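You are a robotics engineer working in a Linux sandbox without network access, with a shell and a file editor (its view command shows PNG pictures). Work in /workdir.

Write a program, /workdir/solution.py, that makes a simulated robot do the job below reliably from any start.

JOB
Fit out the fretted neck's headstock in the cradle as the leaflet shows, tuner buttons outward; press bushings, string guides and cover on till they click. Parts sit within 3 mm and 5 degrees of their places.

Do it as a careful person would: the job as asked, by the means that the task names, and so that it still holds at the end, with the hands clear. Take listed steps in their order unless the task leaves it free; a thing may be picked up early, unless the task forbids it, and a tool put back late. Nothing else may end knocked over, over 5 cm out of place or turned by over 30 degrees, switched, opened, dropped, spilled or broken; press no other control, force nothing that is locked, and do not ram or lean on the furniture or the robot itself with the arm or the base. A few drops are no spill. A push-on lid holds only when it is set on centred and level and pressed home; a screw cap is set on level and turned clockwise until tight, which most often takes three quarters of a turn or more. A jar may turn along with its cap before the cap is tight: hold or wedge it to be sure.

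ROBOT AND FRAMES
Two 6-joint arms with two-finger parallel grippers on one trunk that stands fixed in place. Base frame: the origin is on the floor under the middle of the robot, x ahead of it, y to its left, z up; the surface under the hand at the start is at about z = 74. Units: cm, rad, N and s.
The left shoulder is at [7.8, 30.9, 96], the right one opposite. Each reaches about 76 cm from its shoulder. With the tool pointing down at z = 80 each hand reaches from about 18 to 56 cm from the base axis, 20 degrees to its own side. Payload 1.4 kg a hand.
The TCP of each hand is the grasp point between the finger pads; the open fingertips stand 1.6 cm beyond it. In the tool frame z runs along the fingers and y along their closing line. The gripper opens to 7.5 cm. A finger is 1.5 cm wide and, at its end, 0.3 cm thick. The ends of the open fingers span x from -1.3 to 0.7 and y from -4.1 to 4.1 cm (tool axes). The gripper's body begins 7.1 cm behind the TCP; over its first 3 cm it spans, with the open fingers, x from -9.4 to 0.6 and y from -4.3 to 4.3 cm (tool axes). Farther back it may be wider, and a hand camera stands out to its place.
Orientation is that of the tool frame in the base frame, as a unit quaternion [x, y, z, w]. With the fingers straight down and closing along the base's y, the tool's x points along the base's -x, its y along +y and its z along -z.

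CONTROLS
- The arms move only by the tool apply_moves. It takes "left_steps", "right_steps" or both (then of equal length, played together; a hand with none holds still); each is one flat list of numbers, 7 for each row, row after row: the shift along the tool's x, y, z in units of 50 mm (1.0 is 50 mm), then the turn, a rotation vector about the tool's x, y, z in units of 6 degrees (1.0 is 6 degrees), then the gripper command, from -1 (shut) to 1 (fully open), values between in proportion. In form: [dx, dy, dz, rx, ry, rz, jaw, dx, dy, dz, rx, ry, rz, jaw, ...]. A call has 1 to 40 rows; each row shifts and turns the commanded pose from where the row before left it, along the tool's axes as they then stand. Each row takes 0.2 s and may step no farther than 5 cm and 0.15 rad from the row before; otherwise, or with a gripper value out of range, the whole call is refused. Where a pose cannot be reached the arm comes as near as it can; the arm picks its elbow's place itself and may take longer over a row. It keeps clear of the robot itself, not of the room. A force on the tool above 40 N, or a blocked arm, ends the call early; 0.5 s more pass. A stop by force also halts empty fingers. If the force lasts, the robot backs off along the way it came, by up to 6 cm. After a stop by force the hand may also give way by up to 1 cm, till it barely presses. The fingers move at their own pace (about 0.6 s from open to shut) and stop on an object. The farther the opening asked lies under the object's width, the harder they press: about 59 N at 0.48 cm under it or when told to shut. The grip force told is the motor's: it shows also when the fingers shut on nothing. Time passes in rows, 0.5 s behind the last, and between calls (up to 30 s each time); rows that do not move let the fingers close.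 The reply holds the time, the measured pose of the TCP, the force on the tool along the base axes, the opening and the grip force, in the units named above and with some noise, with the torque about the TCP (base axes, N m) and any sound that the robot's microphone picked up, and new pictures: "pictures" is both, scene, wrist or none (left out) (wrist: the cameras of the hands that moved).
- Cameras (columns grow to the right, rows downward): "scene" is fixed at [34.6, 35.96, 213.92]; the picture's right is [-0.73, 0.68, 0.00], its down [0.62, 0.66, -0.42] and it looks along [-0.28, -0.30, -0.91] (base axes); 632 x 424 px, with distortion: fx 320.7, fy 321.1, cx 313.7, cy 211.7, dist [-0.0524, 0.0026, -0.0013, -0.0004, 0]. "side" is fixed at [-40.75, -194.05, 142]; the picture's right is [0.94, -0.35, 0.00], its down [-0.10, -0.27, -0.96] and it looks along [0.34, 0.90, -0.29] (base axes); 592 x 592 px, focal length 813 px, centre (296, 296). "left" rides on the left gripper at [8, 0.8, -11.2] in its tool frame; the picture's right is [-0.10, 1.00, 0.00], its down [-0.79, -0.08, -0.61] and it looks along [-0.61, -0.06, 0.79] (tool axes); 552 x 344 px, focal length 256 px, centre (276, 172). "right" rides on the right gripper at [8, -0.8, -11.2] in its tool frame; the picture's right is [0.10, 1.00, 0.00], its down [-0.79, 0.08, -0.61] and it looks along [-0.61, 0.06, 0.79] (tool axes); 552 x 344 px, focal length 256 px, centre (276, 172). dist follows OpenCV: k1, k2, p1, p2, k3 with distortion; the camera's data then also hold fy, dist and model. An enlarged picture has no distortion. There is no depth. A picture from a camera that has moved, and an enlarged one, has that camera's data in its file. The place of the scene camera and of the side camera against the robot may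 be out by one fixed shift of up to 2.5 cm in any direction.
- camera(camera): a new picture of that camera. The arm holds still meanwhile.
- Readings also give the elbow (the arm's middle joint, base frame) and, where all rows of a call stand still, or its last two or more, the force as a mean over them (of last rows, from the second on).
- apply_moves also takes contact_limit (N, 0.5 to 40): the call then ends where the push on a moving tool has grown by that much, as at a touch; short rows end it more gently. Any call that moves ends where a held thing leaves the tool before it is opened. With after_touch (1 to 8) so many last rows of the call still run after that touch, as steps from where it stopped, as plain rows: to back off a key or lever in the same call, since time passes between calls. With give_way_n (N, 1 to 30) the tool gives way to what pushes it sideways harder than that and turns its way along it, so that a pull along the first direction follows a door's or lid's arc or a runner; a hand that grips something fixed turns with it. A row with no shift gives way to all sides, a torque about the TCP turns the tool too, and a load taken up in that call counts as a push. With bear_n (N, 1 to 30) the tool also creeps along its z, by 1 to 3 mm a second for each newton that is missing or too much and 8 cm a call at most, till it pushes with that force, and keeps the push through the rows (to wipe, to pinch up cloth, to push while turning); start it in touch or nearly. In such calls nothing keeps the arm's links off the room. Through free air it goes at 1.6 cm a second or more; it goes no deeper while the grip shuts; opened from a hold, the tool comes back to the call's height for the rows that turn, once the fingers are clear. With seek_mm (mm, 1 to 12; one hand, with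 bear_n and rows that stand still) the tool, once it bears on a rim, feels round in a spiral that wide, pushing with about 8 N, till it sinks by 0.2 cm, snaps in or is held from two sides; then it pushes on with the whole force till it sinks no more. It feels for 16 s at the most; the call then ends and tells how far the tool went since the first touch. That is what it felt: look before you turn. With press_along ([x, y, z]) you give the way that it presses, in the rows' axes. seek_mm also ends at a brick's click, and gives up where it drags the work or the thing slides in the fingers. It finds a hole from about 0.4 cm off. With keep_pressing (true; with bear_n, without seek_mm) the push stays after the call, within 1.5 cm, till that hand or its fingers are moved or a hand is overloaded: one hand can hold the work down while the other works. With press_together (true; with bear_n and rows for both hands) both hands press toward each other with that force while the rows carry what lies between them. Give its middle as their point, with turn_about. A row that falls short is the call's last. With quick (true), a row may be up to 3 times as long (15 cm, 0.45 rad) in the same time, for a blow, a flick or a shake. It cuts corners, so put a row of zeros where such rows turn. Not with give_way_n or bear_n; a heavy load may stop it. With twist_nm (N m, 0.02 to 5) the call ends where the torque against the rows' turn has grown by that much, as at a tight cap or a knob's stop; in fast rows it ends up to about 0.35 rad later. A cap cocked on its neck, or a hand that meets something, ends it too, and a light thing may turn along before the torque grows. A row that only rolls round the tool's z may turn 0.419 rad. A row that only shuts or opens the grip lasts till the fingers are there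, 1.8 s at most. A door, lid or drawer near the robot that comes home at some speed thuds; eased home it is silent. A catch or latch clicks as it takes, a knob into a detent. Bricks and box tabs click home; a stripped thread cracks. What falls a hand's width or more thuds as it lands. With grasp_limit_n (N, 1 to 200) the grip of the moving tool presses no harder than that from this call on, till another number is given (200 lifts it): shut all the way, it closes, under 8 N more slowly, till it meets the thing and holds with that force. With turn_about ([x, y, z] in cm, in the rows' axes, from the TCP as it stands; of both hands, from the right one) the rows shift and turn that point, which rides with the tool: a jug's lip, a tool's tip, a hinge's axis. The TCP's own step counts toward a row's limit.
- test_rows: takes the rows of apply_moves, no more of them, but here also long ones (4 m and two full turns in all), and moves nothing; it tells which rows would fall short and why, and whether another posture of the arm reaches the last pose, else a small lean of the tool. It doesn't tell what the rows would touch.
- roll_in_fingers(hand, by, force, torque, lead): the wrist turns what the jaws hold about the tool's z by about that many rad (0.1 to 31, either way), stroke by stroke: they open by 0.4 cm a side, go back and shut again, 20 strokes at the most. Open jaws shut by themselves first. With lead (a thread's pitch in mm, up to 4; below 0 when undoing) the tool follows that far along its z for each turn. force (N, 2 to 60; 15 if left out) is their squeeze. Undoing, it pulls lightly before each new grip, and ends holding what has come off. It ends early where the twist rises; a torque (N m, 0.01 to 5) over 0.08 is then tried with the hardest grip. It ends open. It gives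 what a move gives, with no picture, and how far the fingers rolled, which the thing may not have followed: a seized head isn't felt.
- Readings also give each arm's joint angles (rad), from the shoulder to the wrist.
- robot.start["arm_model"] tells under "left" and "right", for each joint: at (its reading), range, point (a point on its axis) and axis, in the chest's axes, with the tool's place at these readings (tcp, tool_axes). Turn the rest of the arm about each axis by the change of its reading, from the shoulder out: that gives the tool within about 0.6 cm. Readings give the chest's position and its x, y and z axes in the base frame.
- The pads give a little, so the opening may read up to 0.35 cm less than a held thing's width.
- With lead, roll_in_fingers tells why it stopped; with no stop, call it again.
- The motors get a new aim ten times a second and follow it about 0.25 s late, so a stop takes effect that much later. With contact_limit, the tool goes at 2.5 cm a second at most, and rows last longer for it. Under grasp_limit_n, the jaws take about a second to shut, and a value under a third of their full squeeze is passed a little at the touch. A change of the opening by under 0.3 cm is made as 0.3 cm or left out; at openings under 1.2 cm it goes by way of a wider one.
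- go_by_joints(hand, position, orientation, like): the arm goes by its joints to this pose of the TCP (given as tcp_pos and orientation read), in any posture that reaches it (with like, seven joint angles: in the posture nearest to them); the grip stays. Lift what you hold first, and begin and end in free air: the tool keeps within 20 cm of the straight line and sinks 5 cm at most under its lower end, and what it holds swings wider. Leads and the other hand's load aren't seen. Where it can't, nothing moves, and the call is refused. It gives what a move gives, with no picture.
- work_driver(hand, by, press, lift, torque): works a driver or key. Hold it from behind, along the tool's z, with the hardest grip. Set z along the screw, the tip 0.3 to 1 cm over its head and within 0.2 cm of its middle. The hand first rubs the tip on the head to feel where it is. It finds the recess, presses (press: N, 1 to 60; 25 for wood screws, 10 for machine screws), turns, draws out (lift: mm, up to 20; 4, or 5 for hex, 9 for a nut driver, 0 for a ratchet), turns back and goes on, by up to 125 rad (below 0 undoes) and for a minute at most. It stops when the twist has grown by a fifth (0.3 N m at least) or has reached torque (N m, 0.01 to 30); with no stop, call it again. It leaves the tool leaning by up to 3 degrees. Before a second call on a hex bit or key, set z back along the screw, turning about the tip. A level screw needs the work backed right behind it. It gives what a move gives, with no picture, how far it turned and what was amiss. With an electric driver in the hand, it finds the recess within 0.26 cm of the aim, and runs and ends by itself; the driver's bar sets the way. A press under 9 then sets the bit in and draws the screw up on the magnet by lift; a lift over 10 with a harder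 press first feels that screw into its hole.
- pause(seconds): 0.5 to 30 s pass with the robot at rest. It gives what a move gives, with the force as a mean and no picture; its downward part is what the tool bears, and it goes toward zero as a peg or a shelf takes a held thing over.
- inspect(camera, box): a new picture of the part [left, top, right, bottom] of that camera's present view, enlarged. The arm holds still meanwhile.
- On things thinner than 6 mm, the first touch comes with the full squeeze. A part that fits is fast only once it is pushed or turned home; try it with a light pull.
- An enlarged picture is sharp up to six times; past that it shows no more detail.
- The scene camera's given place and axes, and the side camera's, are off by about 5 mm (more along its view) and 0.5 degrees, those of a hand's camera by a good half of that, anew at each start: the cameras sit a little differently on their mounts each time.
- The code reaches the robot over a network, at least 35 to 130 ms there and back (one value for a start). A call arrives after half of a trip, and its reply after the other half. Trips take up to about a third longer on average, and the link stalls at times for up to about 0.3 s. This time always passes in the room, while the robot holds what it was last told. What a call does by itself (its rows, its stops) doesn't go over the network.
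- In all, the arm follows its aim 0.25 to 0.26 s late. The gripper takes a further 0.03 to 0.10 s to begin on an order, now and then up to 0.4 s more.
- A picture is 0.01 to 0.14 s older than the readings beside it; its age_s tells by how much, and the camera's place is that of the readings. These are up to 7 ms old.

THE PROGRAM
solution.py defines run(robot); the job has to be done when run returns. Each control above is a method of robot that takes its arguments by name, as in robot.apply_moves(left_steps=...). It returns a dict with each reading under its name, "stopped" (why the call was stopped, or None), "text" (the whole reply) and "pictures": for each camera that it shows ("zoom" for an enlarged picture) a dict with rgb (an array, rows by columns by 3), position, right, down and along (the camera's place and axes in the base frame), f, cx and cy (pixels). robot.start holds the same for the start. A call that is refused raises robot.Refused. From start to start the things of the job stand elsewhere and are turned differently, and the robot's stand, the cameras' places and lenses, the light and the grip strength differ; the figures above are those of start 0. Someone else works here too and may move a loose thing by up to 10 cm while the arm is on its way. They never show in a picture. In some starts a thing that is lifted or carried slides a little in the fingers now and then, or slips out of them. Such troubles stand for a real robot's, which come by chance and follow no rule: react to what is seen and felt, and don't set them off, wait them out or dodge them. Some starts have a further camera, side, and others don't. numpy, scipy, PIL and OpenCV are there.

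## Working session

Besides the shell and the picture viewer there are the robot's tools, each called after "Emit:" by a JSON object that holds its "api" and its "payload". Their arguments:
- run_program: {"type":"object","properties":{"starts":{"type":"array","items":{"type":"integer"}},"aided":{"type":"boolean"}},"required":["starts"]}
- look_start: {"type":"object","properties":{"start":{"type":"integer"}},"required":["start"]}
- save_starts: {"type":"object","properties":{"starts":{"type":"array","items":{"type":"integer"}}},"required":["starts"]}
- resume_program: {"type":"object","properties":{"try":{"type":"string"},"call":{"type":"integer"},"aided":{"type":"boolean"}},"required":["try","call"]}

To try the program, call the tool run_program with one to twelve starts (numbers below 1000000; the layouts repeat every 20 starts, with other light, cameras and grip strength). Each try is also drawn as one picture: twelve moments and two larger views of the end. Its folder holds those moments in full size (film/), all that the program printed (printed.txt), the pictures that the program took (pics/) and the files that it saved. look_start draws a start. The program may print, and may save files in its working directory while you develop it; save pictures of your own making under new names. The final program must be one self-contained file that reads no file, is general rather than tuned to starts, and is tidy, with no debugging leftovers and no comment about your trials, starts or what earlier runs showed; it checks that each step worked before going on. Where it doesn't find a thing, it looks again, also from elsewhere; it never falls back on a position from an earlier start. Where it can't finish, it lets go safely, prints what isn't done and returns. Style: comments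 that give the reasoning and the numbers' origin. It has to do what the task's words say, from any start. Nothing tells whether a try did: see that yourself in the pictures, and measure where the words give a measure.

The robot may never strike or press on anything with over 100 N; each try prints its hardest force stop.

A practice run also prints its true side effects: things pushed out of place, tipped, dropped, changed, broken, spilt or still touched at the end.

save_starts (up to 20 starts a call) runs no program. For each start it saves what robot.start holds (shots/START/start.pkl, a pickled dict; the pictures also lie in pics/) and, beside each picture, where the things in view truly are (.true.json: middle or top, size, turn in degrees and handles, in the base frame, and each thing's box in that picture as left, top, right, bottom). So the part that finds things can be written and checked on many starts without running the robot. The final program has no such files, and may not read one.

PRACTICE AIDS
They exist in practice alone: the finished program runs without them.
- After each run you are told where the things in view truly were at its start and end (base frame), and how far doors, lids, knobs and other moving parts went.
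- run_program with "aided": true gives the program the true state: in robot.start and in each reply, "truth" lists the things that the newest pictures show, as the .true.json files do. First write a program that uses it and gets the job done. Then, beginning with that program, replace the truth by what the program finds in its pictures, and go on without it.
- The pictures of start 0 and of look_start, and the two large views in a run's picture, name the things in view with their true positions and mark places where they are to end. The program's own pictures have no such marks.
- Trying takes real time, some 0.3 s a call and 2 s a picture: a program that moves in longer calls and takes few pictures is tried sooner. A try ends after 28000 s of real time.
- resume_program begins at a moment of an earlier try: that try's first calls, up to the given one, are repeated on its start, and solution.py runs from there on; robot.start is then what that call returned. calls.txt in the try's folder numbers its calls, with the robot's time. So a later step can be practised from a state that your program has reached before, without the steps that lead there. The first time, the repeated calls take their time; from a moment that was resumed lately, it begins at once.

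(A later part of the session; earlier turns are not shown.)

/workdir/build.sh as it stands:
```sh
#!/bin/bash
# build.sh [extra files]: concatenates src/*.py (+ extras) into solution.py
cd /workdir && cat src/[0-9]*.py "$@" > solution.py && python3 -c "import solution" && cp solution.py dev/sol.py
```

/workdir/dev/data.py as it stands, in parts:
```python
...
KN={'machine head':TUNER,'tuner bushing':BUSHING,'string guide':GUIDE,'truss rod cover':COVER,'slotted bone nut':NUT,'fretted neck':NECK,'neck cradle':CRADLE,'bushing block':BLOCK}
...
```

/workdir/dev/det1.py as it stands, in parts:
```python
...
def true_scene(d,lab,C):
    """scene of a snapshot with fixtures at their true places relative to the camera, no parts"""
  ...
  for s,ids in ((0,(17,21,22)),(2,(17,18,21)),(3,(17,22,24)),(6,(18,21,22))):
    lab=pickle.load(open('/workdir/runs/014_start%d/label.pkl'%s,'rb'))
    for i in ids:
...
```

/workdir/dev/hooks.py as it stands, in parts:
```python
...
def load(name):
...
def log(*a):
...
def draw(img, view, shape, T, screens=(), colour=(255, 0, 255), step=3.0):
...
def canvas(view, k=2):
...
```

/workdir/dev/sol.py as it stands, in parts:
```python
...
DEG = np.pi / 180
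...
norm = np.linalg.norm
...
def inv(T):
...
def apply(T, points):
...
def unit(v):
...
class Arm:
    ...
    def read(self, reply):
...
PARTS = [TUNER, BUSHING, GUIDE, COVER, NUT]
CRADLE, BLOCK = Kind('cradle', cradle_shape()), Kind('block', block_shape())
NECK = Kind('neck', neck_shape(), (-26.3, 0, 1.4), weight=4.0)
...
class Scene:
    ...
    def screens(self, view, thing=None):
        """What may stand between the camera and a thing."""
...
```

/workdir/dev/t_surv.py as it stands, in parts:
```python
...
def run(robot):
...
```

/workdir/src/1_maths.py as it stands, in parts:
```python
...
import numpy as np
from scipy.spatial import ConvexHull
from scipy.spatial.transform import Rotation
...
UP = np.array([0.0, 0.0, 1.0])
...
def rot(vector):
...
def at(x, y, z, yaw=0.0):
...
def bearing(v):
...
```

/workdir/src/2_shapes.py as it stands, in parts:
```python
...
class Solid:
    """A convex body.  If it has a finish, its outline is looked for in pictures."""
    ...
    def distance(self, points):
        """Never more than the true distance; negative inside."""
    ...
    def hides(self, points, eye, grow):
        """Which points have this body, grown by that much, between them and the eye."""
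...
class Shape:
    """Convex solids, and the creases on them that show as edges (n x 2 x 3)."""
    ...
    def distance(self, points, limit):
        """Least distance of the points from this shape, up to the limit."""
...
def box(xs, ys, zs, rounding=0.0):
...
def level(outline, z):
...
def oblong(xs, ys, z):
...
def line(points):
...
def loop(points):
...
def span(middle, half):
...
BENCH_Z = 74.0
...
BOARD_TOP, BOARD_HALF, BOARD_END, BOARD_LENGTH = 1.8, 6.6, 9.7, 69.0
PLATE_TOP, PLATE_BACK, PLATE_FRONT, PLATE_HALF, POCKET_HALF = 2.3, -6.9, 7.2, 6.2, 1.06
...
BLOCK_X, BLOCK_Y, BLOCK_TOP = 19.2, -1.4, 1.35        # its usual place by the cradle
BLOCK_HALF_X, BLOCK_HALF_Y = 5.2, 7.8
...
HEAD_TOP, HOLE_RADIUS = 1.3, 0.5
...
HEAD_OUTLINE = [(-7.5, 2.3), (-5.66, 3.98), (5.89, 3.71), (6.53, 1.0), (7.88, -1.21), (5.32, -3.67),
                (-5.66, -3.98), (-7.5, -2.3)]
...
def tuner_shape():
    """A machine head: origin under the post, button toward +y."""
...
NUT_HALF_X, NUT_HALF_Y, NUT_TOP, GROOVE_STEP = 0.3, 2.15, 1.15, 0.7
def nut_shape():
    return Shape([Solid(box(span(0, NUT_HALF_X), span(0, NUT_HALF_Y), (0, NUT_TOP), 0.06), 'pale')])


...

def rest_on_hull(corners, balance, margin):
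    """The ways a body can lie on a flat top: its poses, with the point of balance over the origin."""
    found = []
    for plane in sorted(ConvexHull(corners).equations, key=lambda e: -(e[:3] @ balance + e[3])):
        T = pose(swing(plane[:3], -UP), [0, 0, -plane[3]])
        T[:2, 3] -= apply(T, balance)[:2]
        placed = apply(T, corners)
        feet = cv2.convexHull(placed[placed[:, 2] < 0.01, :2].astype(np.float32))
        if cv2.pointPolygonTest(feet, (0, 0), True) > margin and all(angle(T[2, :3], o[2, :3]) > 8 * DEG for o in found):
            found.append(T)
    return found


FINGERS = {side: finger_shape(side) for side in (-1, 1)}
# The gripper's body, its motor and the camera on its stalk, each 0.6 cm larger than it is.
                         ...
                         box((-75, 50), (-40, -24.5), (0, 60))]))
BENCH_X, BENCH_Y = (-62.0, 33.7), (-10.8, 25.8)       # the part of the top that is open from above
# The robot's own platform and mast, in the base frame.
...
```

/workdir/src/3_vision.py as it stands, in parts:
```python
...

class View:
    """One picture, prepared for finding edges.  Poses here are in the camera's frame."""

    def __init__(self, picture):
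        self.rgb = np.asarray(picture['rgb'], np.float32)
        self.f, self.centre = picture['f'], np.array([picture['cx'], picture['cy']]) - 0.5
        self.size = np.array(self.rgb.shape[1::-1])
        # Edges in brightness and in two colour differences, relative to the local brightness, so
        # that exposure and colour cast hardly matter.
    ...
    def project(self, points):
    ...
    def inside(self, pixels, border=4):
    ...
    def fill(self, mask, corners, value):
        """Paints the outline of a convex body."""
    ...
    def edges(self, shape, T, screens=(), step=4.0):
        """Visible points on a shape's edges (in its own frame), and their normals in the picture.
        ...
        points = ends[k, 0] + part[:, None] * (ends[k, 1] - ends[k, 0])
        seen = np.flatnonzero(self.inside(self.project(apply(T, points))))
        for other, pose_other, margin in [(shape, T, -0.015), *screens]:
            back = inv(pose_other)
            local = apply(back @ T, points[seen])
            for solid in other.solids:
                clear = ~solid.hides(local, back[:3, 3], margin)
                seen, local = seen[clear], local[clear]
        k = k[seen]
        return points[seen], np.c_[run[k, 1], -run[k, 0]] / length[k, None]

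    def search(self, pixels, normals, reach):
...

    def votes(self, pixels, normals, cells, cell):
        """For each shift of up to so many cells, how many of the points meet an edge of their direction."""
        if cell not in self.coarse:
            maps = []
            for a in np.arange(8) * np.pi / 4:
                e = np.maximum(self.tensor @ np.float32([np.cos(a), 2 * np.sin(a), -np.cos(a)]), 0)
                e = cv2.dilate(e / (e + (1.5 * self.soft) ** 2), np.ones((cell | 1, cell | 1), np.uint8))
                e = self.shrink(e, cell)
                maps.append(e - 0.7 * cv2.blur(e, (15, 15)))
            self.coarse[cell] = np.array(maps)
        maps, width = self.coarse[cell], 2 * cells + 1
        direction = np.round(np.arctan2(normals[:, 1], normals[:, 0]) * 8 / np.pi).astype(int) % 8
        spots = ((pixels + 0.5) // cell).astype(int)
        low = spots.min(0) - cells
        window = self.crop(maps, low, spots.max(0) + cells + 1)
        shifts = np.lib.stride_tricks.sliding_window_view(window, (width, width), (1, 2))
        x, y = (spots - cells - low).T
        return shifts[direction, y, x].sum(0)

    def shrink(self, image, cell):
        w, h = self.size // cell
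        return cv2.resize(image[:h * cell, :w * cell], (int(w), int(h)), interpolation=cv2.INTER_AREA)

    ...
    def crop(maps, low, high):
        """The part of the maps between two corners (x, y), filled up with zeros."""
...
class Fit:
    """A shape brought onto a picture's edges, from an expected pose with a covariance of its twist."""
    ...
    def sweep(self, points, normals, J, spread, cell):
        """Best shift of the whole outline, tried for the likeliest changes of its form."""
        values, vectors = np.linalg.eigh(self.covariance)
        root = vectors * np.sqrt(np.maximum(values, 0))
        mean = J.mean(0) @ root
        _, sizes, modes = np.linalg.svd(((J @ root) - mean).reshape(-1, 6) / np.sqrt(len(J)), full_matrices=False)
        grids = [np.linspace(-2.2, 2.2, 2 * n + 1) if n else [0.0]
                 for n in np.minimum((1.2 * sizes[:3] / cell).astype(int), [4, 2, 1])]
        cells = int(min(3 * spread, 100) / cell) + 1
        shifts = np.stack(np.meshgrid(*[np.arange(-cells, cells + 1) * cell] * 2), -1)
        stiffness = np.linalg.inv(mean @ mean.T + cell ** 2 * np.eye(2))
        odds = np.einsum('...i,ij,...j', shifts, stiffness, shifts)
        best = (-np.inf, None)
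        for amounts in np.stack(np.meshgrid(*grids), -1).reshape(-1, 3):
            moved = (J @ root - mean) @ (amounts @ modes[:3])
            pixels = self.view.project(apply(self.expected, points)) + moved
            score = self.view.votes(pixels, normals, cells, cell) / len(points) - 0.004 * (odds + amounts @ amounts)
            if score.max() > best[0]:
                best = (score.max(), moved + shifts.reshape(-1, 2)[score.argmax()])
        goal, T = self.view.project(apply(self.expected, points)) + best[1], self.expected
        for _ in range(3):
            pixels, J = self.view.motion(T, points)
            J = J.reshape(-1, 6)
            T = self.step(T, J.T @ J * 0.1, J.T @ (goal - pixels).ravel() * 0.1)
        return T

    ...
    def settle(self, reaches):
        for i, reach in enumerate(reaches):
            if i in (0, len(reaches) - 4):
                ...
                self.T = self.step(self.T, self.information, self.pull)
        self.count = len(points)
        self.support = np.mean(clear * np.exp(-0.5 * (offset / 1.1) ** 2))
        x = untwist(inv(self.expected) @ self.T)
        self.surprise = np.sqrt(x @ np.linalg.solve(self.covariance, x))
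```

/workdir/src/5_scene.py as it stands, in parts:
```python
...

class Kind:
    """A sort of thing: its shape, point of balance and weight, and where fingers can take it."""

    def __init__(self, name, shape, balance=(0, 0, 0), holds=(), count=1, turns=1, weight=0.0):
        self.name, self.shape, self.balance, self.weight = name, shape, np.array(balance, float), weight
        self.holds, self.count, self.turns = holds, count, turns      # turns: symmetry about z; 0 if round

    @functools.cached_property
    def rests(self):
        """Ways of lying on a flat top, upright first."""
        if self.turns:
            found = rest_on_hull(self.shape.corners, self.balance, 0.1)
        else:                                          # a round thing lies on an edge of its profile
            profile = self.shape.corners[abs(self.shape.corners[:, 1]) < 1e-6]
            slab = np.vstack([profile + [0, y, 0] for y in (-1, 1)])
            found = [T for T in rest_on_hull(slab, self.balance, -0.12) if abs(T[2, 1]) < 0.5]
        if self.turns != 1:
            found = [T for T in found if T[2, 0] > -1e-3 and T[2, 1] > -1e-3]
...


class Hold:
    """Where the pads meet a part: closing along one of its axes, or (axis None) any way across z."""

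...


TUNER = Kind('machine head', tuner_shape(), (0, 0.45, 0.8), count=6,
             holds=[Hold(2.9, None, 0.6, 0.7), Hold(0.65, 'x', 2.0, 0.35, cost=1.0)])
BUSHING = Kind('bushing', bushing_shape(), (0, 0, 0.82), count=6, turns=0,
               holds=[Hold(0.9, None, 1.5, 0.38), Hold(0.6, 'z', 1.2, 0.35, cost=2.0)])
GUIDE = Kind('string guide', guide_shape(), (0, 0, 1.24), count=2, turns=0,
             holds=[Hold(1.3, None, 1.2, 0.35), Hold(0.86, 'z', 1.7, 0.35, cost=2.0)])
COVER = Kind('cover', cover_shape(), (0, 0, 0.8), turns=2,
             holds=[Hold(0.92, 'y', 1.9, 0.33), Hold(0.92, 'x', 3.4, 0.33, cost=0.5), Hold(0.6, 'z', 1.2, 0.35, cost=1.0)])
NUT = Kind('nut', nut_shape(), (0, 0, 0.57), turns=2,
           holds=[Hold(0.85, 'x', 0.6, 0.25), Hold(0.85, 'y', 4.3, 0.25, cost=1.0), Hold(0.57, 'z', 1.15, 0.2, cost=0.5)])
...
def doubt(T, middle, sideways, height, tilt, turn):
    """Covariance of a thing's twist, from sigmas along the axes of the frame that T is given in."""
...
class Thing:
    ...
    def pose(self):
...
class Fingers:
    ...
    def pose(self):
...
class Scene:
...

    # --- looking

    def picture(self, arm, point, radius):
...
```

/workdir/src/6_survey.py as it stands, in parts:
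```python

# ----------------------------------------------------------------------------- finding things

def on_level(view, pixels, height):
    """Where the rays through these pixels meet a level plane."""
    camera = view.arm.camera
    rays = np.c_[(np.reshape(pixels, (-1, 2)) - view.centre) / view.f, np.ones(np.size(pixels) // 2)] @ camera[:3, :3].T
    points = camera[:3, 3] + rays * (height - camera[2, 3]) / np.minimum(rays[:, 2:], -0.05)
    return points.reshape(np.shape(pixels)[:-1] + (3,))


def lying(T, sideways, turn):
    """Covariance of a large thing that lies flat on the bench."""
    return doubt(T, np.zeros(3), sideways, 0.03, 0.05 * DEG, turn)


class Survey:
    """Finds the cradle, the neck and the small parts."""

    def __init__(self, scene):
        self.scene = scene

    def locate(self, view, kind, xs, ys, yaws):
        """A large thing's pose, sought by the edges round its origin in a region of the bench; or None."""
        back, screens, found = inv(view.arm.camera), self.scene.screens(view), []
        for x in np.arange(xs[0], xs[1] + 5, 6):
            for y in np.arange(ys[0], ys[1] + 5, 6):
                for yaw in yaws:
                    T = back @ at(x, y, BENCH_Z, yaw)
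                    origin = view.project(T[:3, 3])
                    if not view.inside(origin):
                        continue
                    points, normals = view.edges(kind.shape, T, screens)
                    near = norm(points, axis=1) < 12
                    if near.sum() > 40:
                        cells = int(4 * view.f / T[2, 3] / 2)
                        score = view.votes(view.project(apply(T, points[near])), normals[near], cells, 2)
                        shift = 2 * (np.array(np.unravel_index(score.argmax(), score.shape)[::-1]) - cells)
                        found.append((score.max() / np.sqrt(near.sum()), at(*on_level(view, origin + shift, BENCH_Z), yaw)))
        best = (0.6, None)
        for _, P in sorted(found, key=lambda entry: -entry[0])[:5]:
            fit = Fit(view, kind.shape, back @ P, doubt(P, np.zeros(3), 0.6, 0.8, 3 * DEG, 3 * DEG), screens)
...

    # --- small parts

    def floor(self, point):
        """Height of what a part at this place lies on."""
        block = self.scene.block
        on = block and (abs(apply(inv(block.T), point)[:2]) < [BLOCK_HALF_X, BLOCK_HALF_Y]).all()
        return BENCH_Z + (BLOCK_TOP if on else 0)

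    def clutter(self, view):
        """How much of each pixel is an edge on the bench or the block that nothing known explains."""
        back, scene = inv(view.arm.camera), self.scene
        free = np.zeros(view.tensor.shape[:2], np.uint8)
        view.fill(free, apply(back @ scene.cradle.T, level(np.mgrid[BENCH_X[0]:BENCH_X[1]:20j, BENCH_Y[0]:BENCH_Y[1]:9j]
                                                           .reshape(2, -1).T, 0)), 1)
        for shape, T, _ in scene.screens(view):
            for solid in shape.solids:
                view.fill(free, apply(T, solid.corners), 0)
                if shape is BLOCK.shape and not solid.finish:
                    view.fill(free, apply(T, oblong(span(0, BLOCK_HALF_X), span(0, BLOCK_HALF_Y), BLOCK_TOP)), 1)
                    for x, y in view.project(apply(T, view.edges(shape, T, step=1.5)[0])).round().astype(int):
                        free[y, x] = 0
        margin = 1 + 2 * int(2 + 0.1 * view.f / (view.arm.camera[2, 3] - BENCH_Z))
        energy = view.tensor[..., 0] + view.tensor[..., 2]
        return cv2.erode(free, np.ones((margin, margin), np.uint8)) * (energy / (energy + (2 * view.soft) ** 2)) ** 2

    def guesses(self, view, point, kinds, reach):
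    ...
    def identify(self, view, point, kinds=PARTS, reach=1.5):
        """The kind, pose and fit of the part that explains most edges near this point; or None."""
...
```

View /workdir/v/a.png

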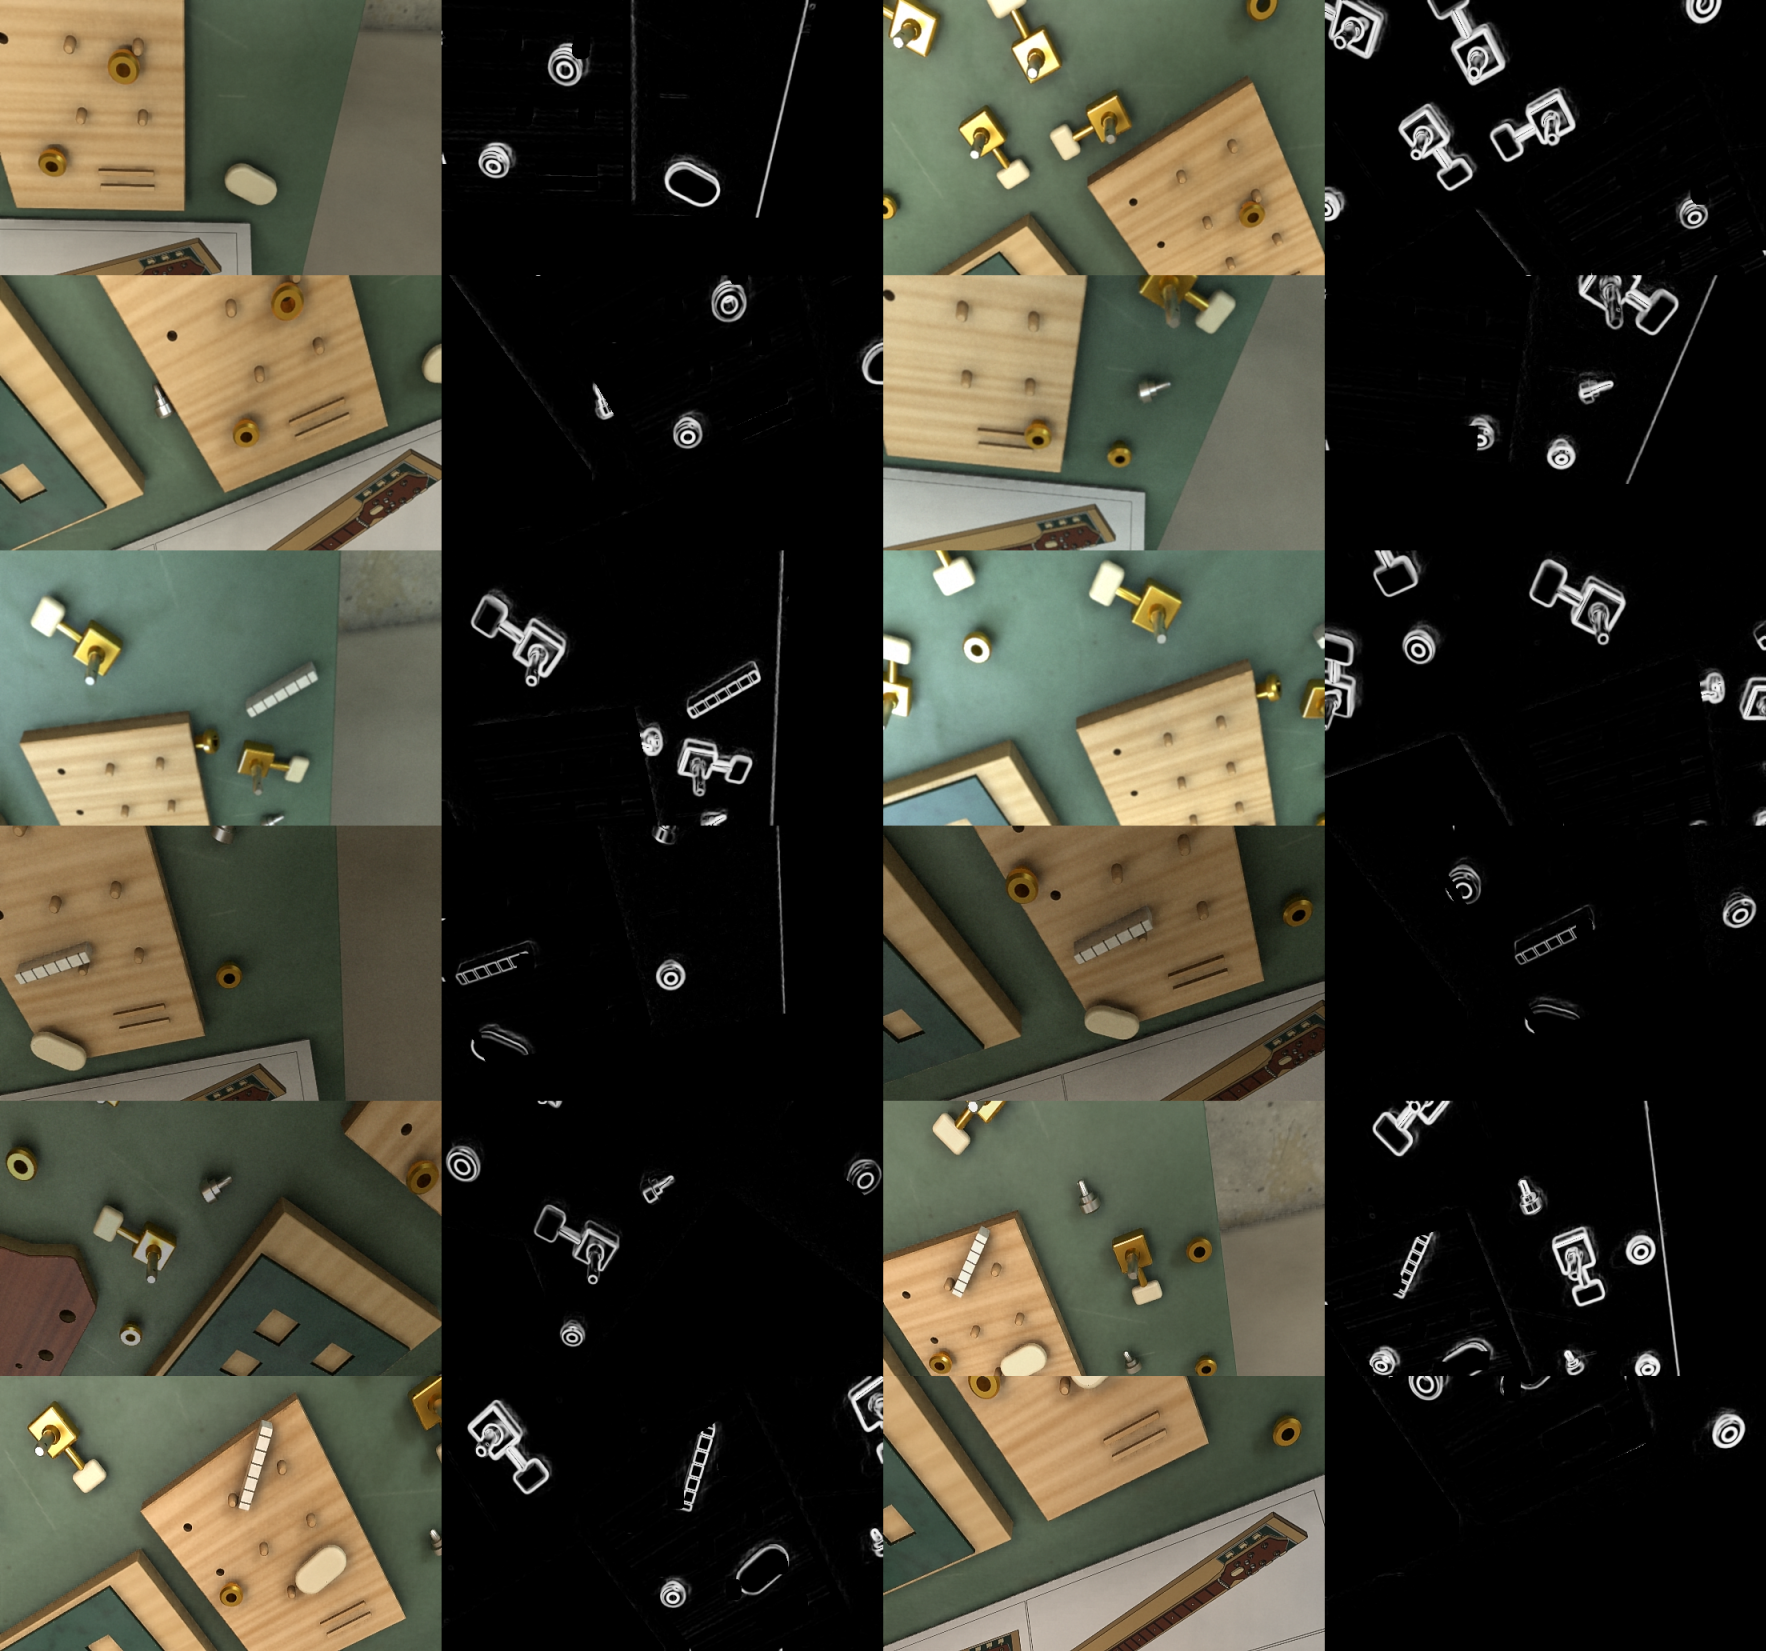

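```bash
cd /workdir && python3 - <<'E'
p='src/2_shapes.py'; s=open(p).read()
s=s.replace("""    return Shape([Solid(box(span(0, NUT_HALF_X), span(0, NUT_HALF_Y), (0, NUT_TOP), 0.06), 'pale')])""",
"""    xs, ys = span(0, NUT_HALF_X), span(0, NUT_HALF_Y)
    grooves = [line([(x, i * GROOVE_STEP + side * 0.05, NUT_TOP) for x in xs]) for i in np.arange(6) - 2.5 for side in (-1, 1)]
    return Shape([Solid(box(xs, ys, (0, NUT_TOP)), 'pale')], [loop(oblong(xs, ys, NUT_TOP))] + grooves)""")
s=s.replace("(-62.0, 33.7)","(-62.0, 33.0)")
open(p,'w').write(s)
p='src/6_survey.py'; s=open(p).read()
s=s.replace("""        return cv2.erode(free, np.ones((margin, margin), np.uint8)) * (energy / (energy + (2 * view.soft) ** 2)) ** 2
""","""        weight = cv2.erode(free, np.ones((margin, margin), np.uint8)) * energy / (energy + (2 * view.soft) ** 2) ** 2
        xx, xy, yy = cv2.split(cv2.GaussianBlur(view.tensor * weight[..., None], (0, 0), 0.45 * scale))
        return (xx + yy) / 2 - np.hypot((xx - yy) / 2, xy)
""")
s=s.replace("margin = 1 + 2 * int(2 + 0.1 * view.f / (view.arm.camera[2, 3] - BENCH_Z))","scale = view.f / norm(on_level(view, view.size / 2, BENCH_Z) - view.arm.camera[:3, 3])\n        margin = 1 + 2 * int(2 + 0.1 * scale)")
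s=s.replace("""                    for x, y in view.project(apply(T, view.edges(shape, T, step=1.5)[0]))""","""                    for x, y in view.project(apply(T, view.edges(shape, T, step=1.5)[0]))""")
open(p,'w').write(s)
E
./build.sh dev/hooks.py dev/t_surv.py; cd dev; cat > det2.py <<'E'
from det1 import *
rows=[]; ims=[]
for s in map(int,sys.argv[1:]):
    lab=pickle.load(open('/workdir/runs/014_start%d/label.pkl'%s,'rb'))
    for p in lab['pics'][2:]:
        d=load(p['file']); S,arm=true_scene(d,lab,p['C']); v=View(d['picture']); v.arm=arm; V=Survey(S)
        if not S.block: continue
        E=V.clutter(v)
        for t in lab['truth']:
            k=KN[t['name']]
            if k not in PARTS: continue
            X=apply(inv(arm.camera),t['centre']); u=v.project(X); r=k.shape.radius*v.f/X[2]
            if not v.inside(u,r+3): continue
            scr=S.screens(v)
            if any(so.hides(apply(inv(T),X[None]),inv(T)[:3,3],0.3 if sh not in (BLOCK.shape,CRADLE.shape,NECK.shape) else 0)[0] for sh,T,m in scr for so in sh.solids): continue
            m=np.zeros(E.shape,np.uint8); cv2.circle(m,tuple(map(int,u)),int(r),1,-1); peak=(E*m).max(); y,x=np.unravel_index((E*m).argmax(),E.shape)
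            pt=on_level(v,np.array([x,y]),V.floor(t['centre'])+0.8); t0=time.time()
            r_=V.identify(v,pt,reach=2.2); dt=time.time()-t0
            ok=False
            if r_:
                kk,T,fit=r_; P=arm.camera@fit.T; tilt=np.arccos(P[2,2])/DEG
                ok=kk is k and abs(tilt-t['tilt'])<15 and norm(np.cross(apply(P,k.shape.middle)-t['centre'],unit(t['centre']-arm.camera[:3,3])))<0.35
            rows.append((k.name,ok,peak,fit.support if r_ else 0,dt))
            if not ok:
                img=canvas(v,2)
                if r_: draw(img,v,kk.shape,fit.T,fit.screens,step=3)
                img=cv2.copyMakeBorder(img,110,110,110,110,0); c=(u*2).astype(int)+110; img=img[c[1]-110:c[1]+110,c[0]-110:c[0]+110].copy()
                cv2.putText(img,'%d/%s %s%d'%(s,p['file'][-6:-4],k.name[:7],t['tilt']),(2,14),0,.5,(255,255,0))
                if r_: cv2.putText(img,'%s%d %.2f n%d'%(kk.name[:7],tilt,fit.support,fit.count),(2,212),0,.5,(255,255,0))
                ims.append(img)
for k in PARTS:
    R=np.array([r[1:] for r in rows if r[0]==k.name],float)
    if len(R): print(k.name,len(R),'ok %.2f'%R[:,0].mean(),'peak',np.percentile(R[:,1],[0,10,50]).round(3),'support',np.percentile(R[R[:,0]>0,2],[0,10,50]).round(2),'t %.2f'%R[:,3].mean())
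ims=ims[:45]; ims+=[np.zeros((220,220,3),np.uint8)]*(-len(ims)%9)
cv2.imwrite('/workdir/v/a.png',np.vstack([np.hstack(ims[i:i+9]) for i in range(0,len(ims),9)])[...,::-1])
E
time python3 det2.py 0 2 3 6
```

```text
machine head 41 ok 0.71 peak [0.133 0.185 0.227] support [0.6  0.72 0.75] t 0.45
bushing 92 ok 0.58 peak [0.042 0.127 0.21 ] support [0.63 0.69 0.8 ] t 0.44
string guide 32 ok 0.06 peak [0.003 0.062 0.118] support [0.58 0.59 0.65] t 0.43
cover 16 ok 0.31 peak [0.02  0.03  0.048] support [0.71 0.72 0.8 ] t 0.43
nut 14 ok 0.86 peak [0.033 0.056 0.121] support [0.66 0.67 0.84] t 0.48
real	1m29.031s
user	1m28.834s
sys	0m0.212s
```

View /workdir/v/a.png

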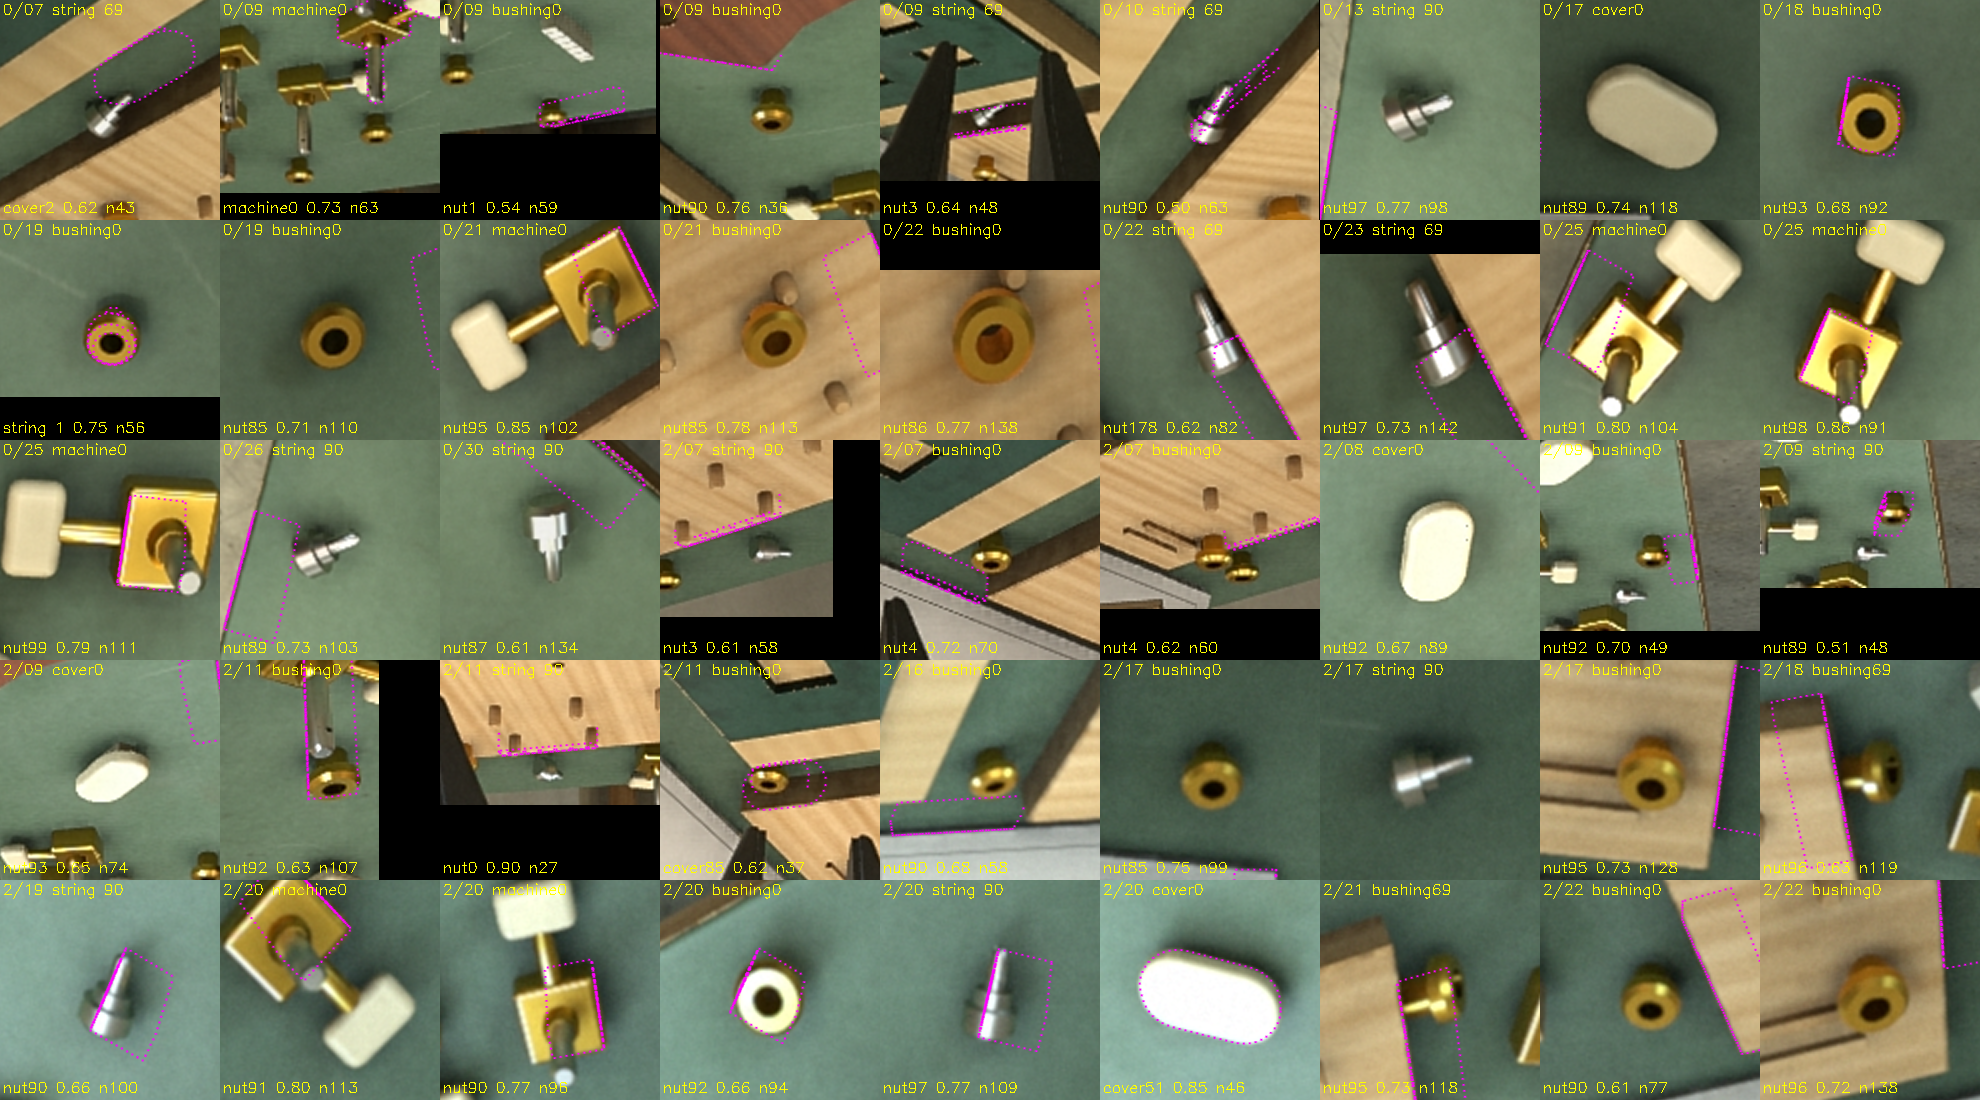

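```bash
cd /workdir && python3 - <<'E'
p='src/1_maths.py'; s=open(p).read()
s=s.replace("from scipy.spatial import ConvexHull","from scipy.spatial import ConvexHull, cKDTree")
open(p,'w').write(s)
p='src/2_shapes.py'; s=open(p).read()
a=s.index("def rest_on_hull"); b=s.index("FINGERS = {")
s=s[:a]+s[b:]
open(p,'w').write(s)
p='src/3_vision.py'; s=open(p).read()
s=s.replace("""        k = k[seen]
        return points[seen], np.c_[run[k, 1], -run[k, 0]] / length[k, None]
""","""        points, k = points[seen], k[seen]
        pixels, normals = self.project(apply(T, points)), np.c_[run[k, 1], -run[k, 0]] / length[k, None]
        # Edges that run together in the picture count once.
        i, j = cKDTree(pixels).query_pairs(np.hypot(1.5, 0.55 * step), output_type='ndarray').T
        same = (abs((normals[i] * normals[j]).sum(1)) > 0.85) & (abs(((pixels[i] - pixels[j]) * normals[i]).sum(1)) < 1.5)
        return np.delete(points, j[same], 0), np.delete(normals, j[same], 0)
""")
a=s.index("    def votes("); b=s.index("    def shrink(")
s=s[:a]+'''    def edge_maps(self, cell):
        """Coarse maps of the edges in each of eight directions, less their local mean."""
        if cell not in self.coarse:
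            maps = []
            for a in np.arange(8) * np.pi / 4:
                e = np.maximum(self.tensor @ np.float32([np.cos(a), 2 * np.sin(a), -np.cos(a)]), 0)
                e = cv2.dilate(e / (e + (1.5 * self.soft) ** 2), np.ones((cell | 1, cell | 1), np.uint8))
                e = self.shrink(e, cell)
                maps.append(e - 0.7 * cv2.blur(e, (15, 15)))
            self.coarse[cell] = np.array(maps)
        return self.coarse[cell]

    def votes(self, maps, layers, pixels, cells, cell):
        """For each shift of up to so many cells, the sum of the maps at the points.

        Each point reads one layer, which is given by its number or, for edge maps, by a normal."""
        if layers.ndim == 2:
            layers = np.round(bearing(layers.T) * 8 / np.pi).astype(int) % 8
        spots = ((pixels + 0.5) // cell).astype(int)
        low = spots.min(0) - cells
        window = self.crop(maps, low, spots.max(0) + cells + 1)
        shifts = np.lib.stride_tricks.sliding_window_view(window, (2 * cells + 1,) * 2, (1, 2))
        x, y = (spots - cells - low).T
        return shifts[layers, y, x].sum(0)

    def surface(self, shape, T, step):
        """A grid of pixels on a shape, and the finish that shows at each."""
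        corners = self.project(apply(T, shape.corners))
        low = corners.min(0)
        labels = np.zeros(((corners.max(0) - low) / step + 2).astype(int)[::-1], np.uint8)
        for solid in sorted(shape.solids, key=lambda solid: -norm(apply(T, solid.middle))):
            hull = cv2.convexHull(((self.project(apply(T, solid.corners)) - low) / step).astype(np.float32))
            inner = hull.mean(0) + (hull - hull.mean(0)) * 0.85
            cv2.fillConvexPoly(labels, (16 * inner).astype(np.int32), 1 + FINISHES.index(solid.finish), shift=4)
        y, x = np.nonzero(labels)
        return low + step * np.c_[x, y], labels[y, x] - 1

'''+s[b:]
s=s.replace("score = self.view.votes(pixels, normals, cells, cell) / len(points) - 0.004 * (odds + amounts @ amounts)",
"score = self.view.votes(self.view.edge_maps(cell), normals, pixels, cells, cell) / len(points)\n            score -= 0.004 * (odds + amounts @ amounts)")
s=s.replace("class View:","FINISHES = ['gold', 'pale', 'steel']\n\n\ndef peak(score, cell):\n    \"\"\"The shift in pixels at which a map of votes is highest.\"\"\"\n    return cell * (np.array(np.unravel_index(score.argmax(), score.shape)[::-1]) - len(score) // 2)\n\n\nclass View:")
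open(p,'w').write(s)
p='src/5_scene.py'; s=open(p).read()
a=s.index("class Kind:"); b=s.index("class Hold:")
s=s[:a]+'''class Kind:
    """A sort of thing: its shape, point of balance and weight, how it can lie, and where fingers can take it.

    tilts: the turns (degrees about x and y) that lay it on a flat top, commonest first.
    turns: its symmetry about z; 0 if it is round."""

    def __init__(self, name, shape, balance=(0, 0, 0), tilts=(), holds=(), count=1, turns=1, weight=0.0):
        self.name, self.shape, self.balance, self.weight = name, shape, np.array(balance, float), weight
        self.holds, self.count, self.turns = holds, count, turns
        self.rests = [self.set_down(rot(np.r_[tilt, 0] * DEG)) for tilt in tilts]

    def set_down(self, R):
        """The pose with these axes that stands on z = 0, with the point of balance over the origin."""
        return pose(R, np.r_[-(R @ self.balance)[:2], -(self.shape.corners @ R[2]).min()])


'''+s[b:]
s=s.replace("""TUNER = Kind('machine head', tuner_shape(), (0, 0.45, 0.8), count=6,
""","""TUNER = Kind('machine head', tuner_shape(), (0, 0.45, 0.8), [(0, 0), (0, 90), (0, -90), (90, 0), (-138, 0)], count=6,
""").replace("(0, 0, 0.82), count=6","(0, 0, 0.82), [(0, 0), (0, 69), (0, 90), (0, 180)], count=6").replace("(0, 0, 1.24), count=2","(0, 0, 1.24), [(0, 90), (0, 69), (0, 180)], count=2")
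s=s.replace("(0, 0, 0.8), turns=2","(0, 0, 0.8), [(0, 0), (180, 0), (90, 0)], turns=2").replace("(0, 0, 0.57), turns=2","(0, 0, 0.57), [(0, 0), (0, 90), (0, 180)], turns=2")
open(p,'w').write(s)
p='src/6_survey.py'; s=open(p).read()
s=s.replace("""                        score = view.votes(view.project(apply(T, points[near])), normals[near], cells, 2)
                        shift = 2 * (np.array(np.unravel_index(score.argmax(), score.shape)[::-1]) - cells)
                        found.append((score.max() / np.sqrt(near.sum()), at(*on_level(view, origin + shift, BENCH_Z), yaw)))
""","""                        score = view.votes(view.edge_maps(2), normals[near], view.project(apply(T, points[near])), cells, 2)
                        place = on_level(view, origin + peak(score, 2), BENCH_Z)
                        found.append((score.max() / np.sqrt(near.sum()), at(*place, yaw)))
""")
s=s[:s.index("    # --- small parts")]
open(p,'w').write(s)
open('src/55_evidence.py','w').write('''

# ----------------------------------------------------------------------------- finding things

def on_level(view, pixels, height):
    """Where the rays through these pixels meet a level plane."""
    camera = view.arm.camera
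    rays = np.c_[(np.reshape(pixels, (-1, 2)) - view.centre) / view.f, np.ones(np.size(pixels) // 2)] @ camera[:3, :3].T
    points = camera[:3, 3] + rays * (height - camera[2, 3]) / np.minimum(rays[:, 2:], -0.05)
    return points.reshape(np.shape(pixels)[:-1] + (3,))


class Evidence:
    """What a picture shows of loose parts: the edges and colours that nothing known explains."""

    def __init__(self, scene, view, sought=None):
        self.scene, self.view, self.back = scene, view, inv(view.arm.camera)
        self.screens = scene.screens(view, sought)
        self.scale = view.f / norm(on_level(view, view.size / 2, BENCH_Z) - view.arm.camera[:3, 3])
        self.cell = int(np.clip(self.scale / 10, 2, 6))
        self.ground, lines = self.grounds()
        margin = np.ones((1 + 2 * int(1.5 + 0.06 * self.scale),) * 2, np.uint8)
        self.free = cv2.erode(((self.ground > 0) & (lines == 0)).astype(np.uint8), margin).astype(np.float32)
        self.colours = self.finishes()

    def grounds(self):
        """Labels for the open tops (1 bench, 2 and up the large things), and the edges known on them."""
        view = self.view
        ground, lines = np.zeros((2, *view.tensor.shape[:2]), np.uint8)
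        bench = np.mgrid[BENCH_X[0]:BENCH_X[1]:20j, BENCH_Y[0]:BENCH_Y[1]:9j].reshape(2, -1).T
        view.fill(ground, apply(self.back @ self.scene.cradle.T, level(bench, 0)), 1)
        tops = {CRADLE.shape: [oblong((BOARD_END - BOARD_LENGTH, BOARD_END), span(0, BOARD_HALF), BOARD_TOP),
                               oblong((PLATE_BACK, PLATE_FRONT), span(0, PLATE_HALF), PLATE_TOP)],
                BLOCK.shape: [oblong(span(0, BLOCK_HALF_X), span(0, BLOCK_HALF_Y), BLOCK_TOP)],
                NECK.shape: [level(HEAD_OUTLINE, HEAD_TOP)]}
        label = 2
        for shape, T, _ in self.screens:
            for solid in shape.solids:
                view.fill(ground, apply(T, solid.corners), 0)
            for top in tops.get(shape, []):
                view.fill(ground, apply(T, np.linspace(top, np.roll(top, 1, 0), 12).reshape(-1, 3)), label)
                label += 1
            if shape in tops:
                x, y = view.project(apply(T, view.edges(shape, T, step=2)[0])).round().astype(int).T
                lines[y, x] = 1
                for solid in shape.solids:
                    if solid.finish:
                        view.fill(lines, apply(T, solid.corners), 1)
        return ground, lines

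    def finishes(self):
        """For each finish, how much a pixel speaks for it rather than for the top beneath (-0.5 to 1)."""
        view = self.view
        red, green, blue = cv2.split(cv2.GaussianBlur(view.rgb, (0, 0), 1))
        total = red + green + blue + 30
        tint = cv2.merge([(red - blue) / total, (green - red) / total, np.log(total)])
        usual, sigma = np.zeros_like(tint), 2 * self.scale / 8
        small, labels = view.shrink(tint, 8), cv2.resize(self.ground, tuple(view.size // 8), interpolation=cv2.INTER_NEAREST)
        for label in np.unique(labels[labels > 0]):
            mean = np.median(small[labels == label], axis=0)
            for _ in range(2):                        # a local mean that leaves out what differs
                weight = (labels == label) * np.exp(-(((small - mean) / [0.05, 0.03, 0.4]) ** 2).sum(2)).astype(np.float32) + 1e-6
                mean = cv2.GaussianBlur(small * weight[..., None], (0, 0), sigma) / cv2.GaussianBlur(weight, (0, 0), sigma)[..., None]
            usual[self.ground == label] = cv2.resize(mean, tuple(view.size))[self.ground == label]
        yellow, greenish, light = cv2.split(tint - usual)
        # Shadows only darken, and by less than half.
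        odd = (yellow / 0.07) ** 2 + (greenish / 0.04) ** 2 + (np.maximum(light, 0) / 0.3) ** 2 + (np.maximum(-light - 0.5, 0) / 0.3) ** 2
        odd = odd / (1 + odd)
        gold = np.clip(np.minimum(yellow - 0.05, tint[..., 0] - 0.17) / 0.1, 0, 1)
        pale = np.clip(light / 0.4 + 0.7, 0, 1)
        maps = np.array([0.7 * odd + 0.8 * gold - 0.5, 1.3 * odd * pale - gold - 0.45, 1.1 * odd - gold - 0.3])
        return maps * (self.ground > 0)

    def spots(self):
        """Places with unexplained edges in more than one direction, the plainest first."""
        view = self.view
        energy = view.tensor[..., 0] + view.tensor[..., 2]
        weight = self.free * energy / (energy + (2 * view.soft) ** 2) ** 2
        xx, xy, yy = cv2.split(cv2.GaussianBlur(view.tensor * weight[..., None], (0, 0), 0.45 * self.scale))
        self.corner = (xx + yy) / 2 - np.hypot((xx - yy) / 2, xy)
        self.corner += 0.08 * cv2.GaussianBlur(np.maximum(self.colours.max(0), 0) * self.free, (0, 0), 0.45 * self.scale)
        top = cv2.dilate(self.corner, np.ones((int(2 * self.scale) | 1,) * 2, np.uint8))
        y, x = np.nonzero((self.corner == top) & (top > 0.025))
        return [self.lift(np.array([x[i], y[i]]), 0.8) for i in np.argsort(-top[y, x])]

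    def lift(self, pixel, height):
        """The point on a pixel's ray at this height over whatever lies beneath it."""
        for z in np.arange(5, -0.05, -0.05):
            point = on_level(self.view, pixel, BENCH_Z + z + height)
            if self.scene.floor(point) >= BENCH_Z + z - 0.025:
                break
        return point

    def guesses(self, point, kinds):
        """Ways in which a part may lie so that it covers this point, likeliest first."""
        view, cell, found = self.view, self.cell, []
        edge_maps = view.edge_maps(cell) * view.shrink(self.free, cell)
        colour_maps = np.array([view.shrink(layer, cell) for layer in self.colours])
        floor = self.scene.floor(point)
        for kind in kinds:
            cells = int(0.8 * kind.shape.radius * self.scale / cell) + 2
            for rank, rest in enumerate(kind.rests):
                turns = kind.turns if abs(rest[2, 2]) > 0.99 else 1
                count = int(np.ceil((8 + 8 * kind.shape.radius) / turns)) if turns else 1
                for yaw in np.arange(count) * 2 * np.pi / count / max(turns, 1):
                    T = self.back @ at(point[0], point[1], floor, yaw) @ rest
                    points, normals = view.edges(kind.shape, T, step=1.5 * cell)
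                    if len(points) >= 12:
                        pixels, layers = view.surface(kind.shape, T, 2 * cell)
                        score = view.votes(edge_maps, normals, view.project(apply(T, points)), cells, cell) - 0.2 * len(points)
                        score += 0.5 * view.votes(colour_maps, layers, pixels, cells, cell) - (rank > 0)
                        found.append((score.max(), kind, rank, yaw, view.project(apply(T, kind.balance)) + peak(score, cell)))
        return sorted(found, key=lambda entry: -entry[0])

    def worth(self, fit):
        """How much a fitted part explains, in cm of outline."""
        view = self.view
        pixels, layers = view.surface(fit.shape, fit.T, 2)
        x, y = np.clip(pixels.round().astype(int), 0, view.size - 1).T
        colour = 2.5 * self.colours[layers, y, x].sum() * (2 / self.scale) ** 2
        x, y = fit.pixels.round().astype(int).T
        return colour + ((fit.match - 0.4) * (0.3 + 0.7 * self.free[y, x])).sum() * 4 / self.scale

    def identify(self, point, kinds=PARTS):
        """(worth, kind, pose, fit) of the part that best explains the picture at this point; or None."""
        found, tried, guesses = [], [], self.guesses(point, kinds)
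        for score, kind, rank, yaw, pixel in guesses:
            if tried.count(kind) < 4 and score > 0.4 * guesses[0][0]:
                tried.append(kind)
                height = apply(kind.rests[rank], kind.balance)[2]
                T = at(*self.lift(pixel, height) - height * UP, yaw) @ kind.rests[rank]
                fit = Fit(self.view, kind.shape, self.back @ T, doubt(T, kind.balance, 0.1, 0.15, 3 * DEG, 8 * DEG), self.screens)
                if fit.count:
                    found.append((self.worth(fit) - 0.3 * (rank > 0) - 0.03 * fit.surprise ** 2, kind, T, fit))
        return max(found, key=lambda entry: entry[0], default=None)
''')
p='src/6_survey.py'; s=open(p).read()
s='\n\n'+s[s.index("def lying("):]
open(p,'w').write(s)
p='src/3_vision.py'; s=open(p).read()
s=s.replace("""        self.count = len(points)
        self.support = np.mean(clear * np.exp(-0.5 * (offset / 1.1) ** 2))
""","""        self.pixels, self.match = np.clip(pixels, 0, self.view.size - 1), clear * np.exp(-0.5 * (offset / 1.1) ** 2)
        self.count, self.support = len(points), self.match.mean()
""")
open(p,'w').write(s)
p='src/5_scene.py'; s=open(p).read()
s=s.replace("""    # --- looking
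""","""    def floor(self, point):
        \"\"\"Height of the top that a loose part at this place lies on.\"\"\"
        height = BENCH_Z
        for thing in filter(None, (self.cradle, self.block, self.neck)):
            x, y, _ = apply(inv(thing.pose), point)
            if thing.kind is BLOCK and abs(x) < BLOCK_HALF_X and abs(y) < BLOCK_HALF_Y:
                height = max(height, BENCH_Z + BLOCK_TOP)
            if thing.kind is CRADLE and -BOARD_LENGTH < x - BOARD_END < 0 and abs(y) < BOARD_HALF:
                height = max(height, BENCH_Z + (PLATE_TOP if PLATE_BACK < x < PLATE_FRONT else BOARD_TOP))
            if thing.kind is NECK and not thing.holder and thing.shape.solids[0].distance(np.array([[x, y, 0.5]]))[0] < 0:
                height = max(height, thing.T[2, 3] + HEAD_TOP)
        return height

    # --- looking
""")
open(p,'w').write(s)
p='dev/det2.py'; s=open(p).read()
s=s.replace("E=V.clutter(v)","EV=Evidence(S,v); sp=EV.spots(); E=EV.corner")
s=s.replace("pt=on_level(v,np.array([x,y]),V.floor(t['centre'])+0.8)","pt=EV.lift(np.array([x,y]),0.8)").replace("V.identify(v,pt,reach=2.2)","EV.identify(pt)").replace("kk,T,fit=r_;","wo,kk,T,fit=r_;")
s=s.replace("rows.append((k.name,ok,peak,fit.support if r_ else 0,dt))","rows.append((k.name,ok,peak,fit.support if r_ else 0,dt,wo if r_ else 0))").replace("'t %.2f'%R[:,3].mean()","'worth',np.percentile(R[R[:,0]>0,4],[0,10,50]).round(2),'t %.2f'%R[:,3].mean()")
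s=s.replace("'%s%d %.2f n%d'%(kk.name[:7],tilt,fit.support,fit.count)","'%s%d %.2f n%d w%.1f'%(kk.name[:5],tilt,fit.support,fit.count,wo)")
s=s.replace("lab['pics'][2:]","lab['pics'][12:]")
open(p,'w').write(s)
E
mv src/55_evidence.py src/6_evidence.py; mv src/6_survey.py src/7_survey.py; ./build.sh dev/hooks.py dev/t_surv.py; cd dev; time python3 det2.py 0 2 3 6
```

```text
machine head 26 ok 1.00 peak [0.227 0.247 0.308] support [0.61 0.7  0.74] worth [16.46 18.11 21.82] t 0.45
bushing 43 ok 0.95 peak [0.156 0.208 0.288] support [0.61 0.72 0.78] worth [4.82 5.72 8.35] t 0.45
string guide 13 ok 0.92 peak [0.074 0.11  0.14 ] support [0.33 0.37 0.48] worth [0.58 1.79 2.28] t 0.44
cover 6 ok 1.00 peak [0.058 0.062 0.082] support [0.85 0.87 0.89] worth [ 7.79  8.54 12.26] t 0.45
nut 7 ok 0.86 peak [0.093 0.097 0.171] support [0.79 0.79 0.83] worth [ 7.8   8.72 14.07] t 0.45
real	0m47.160s
user	0m47.165s
sys	0m0.204s
```

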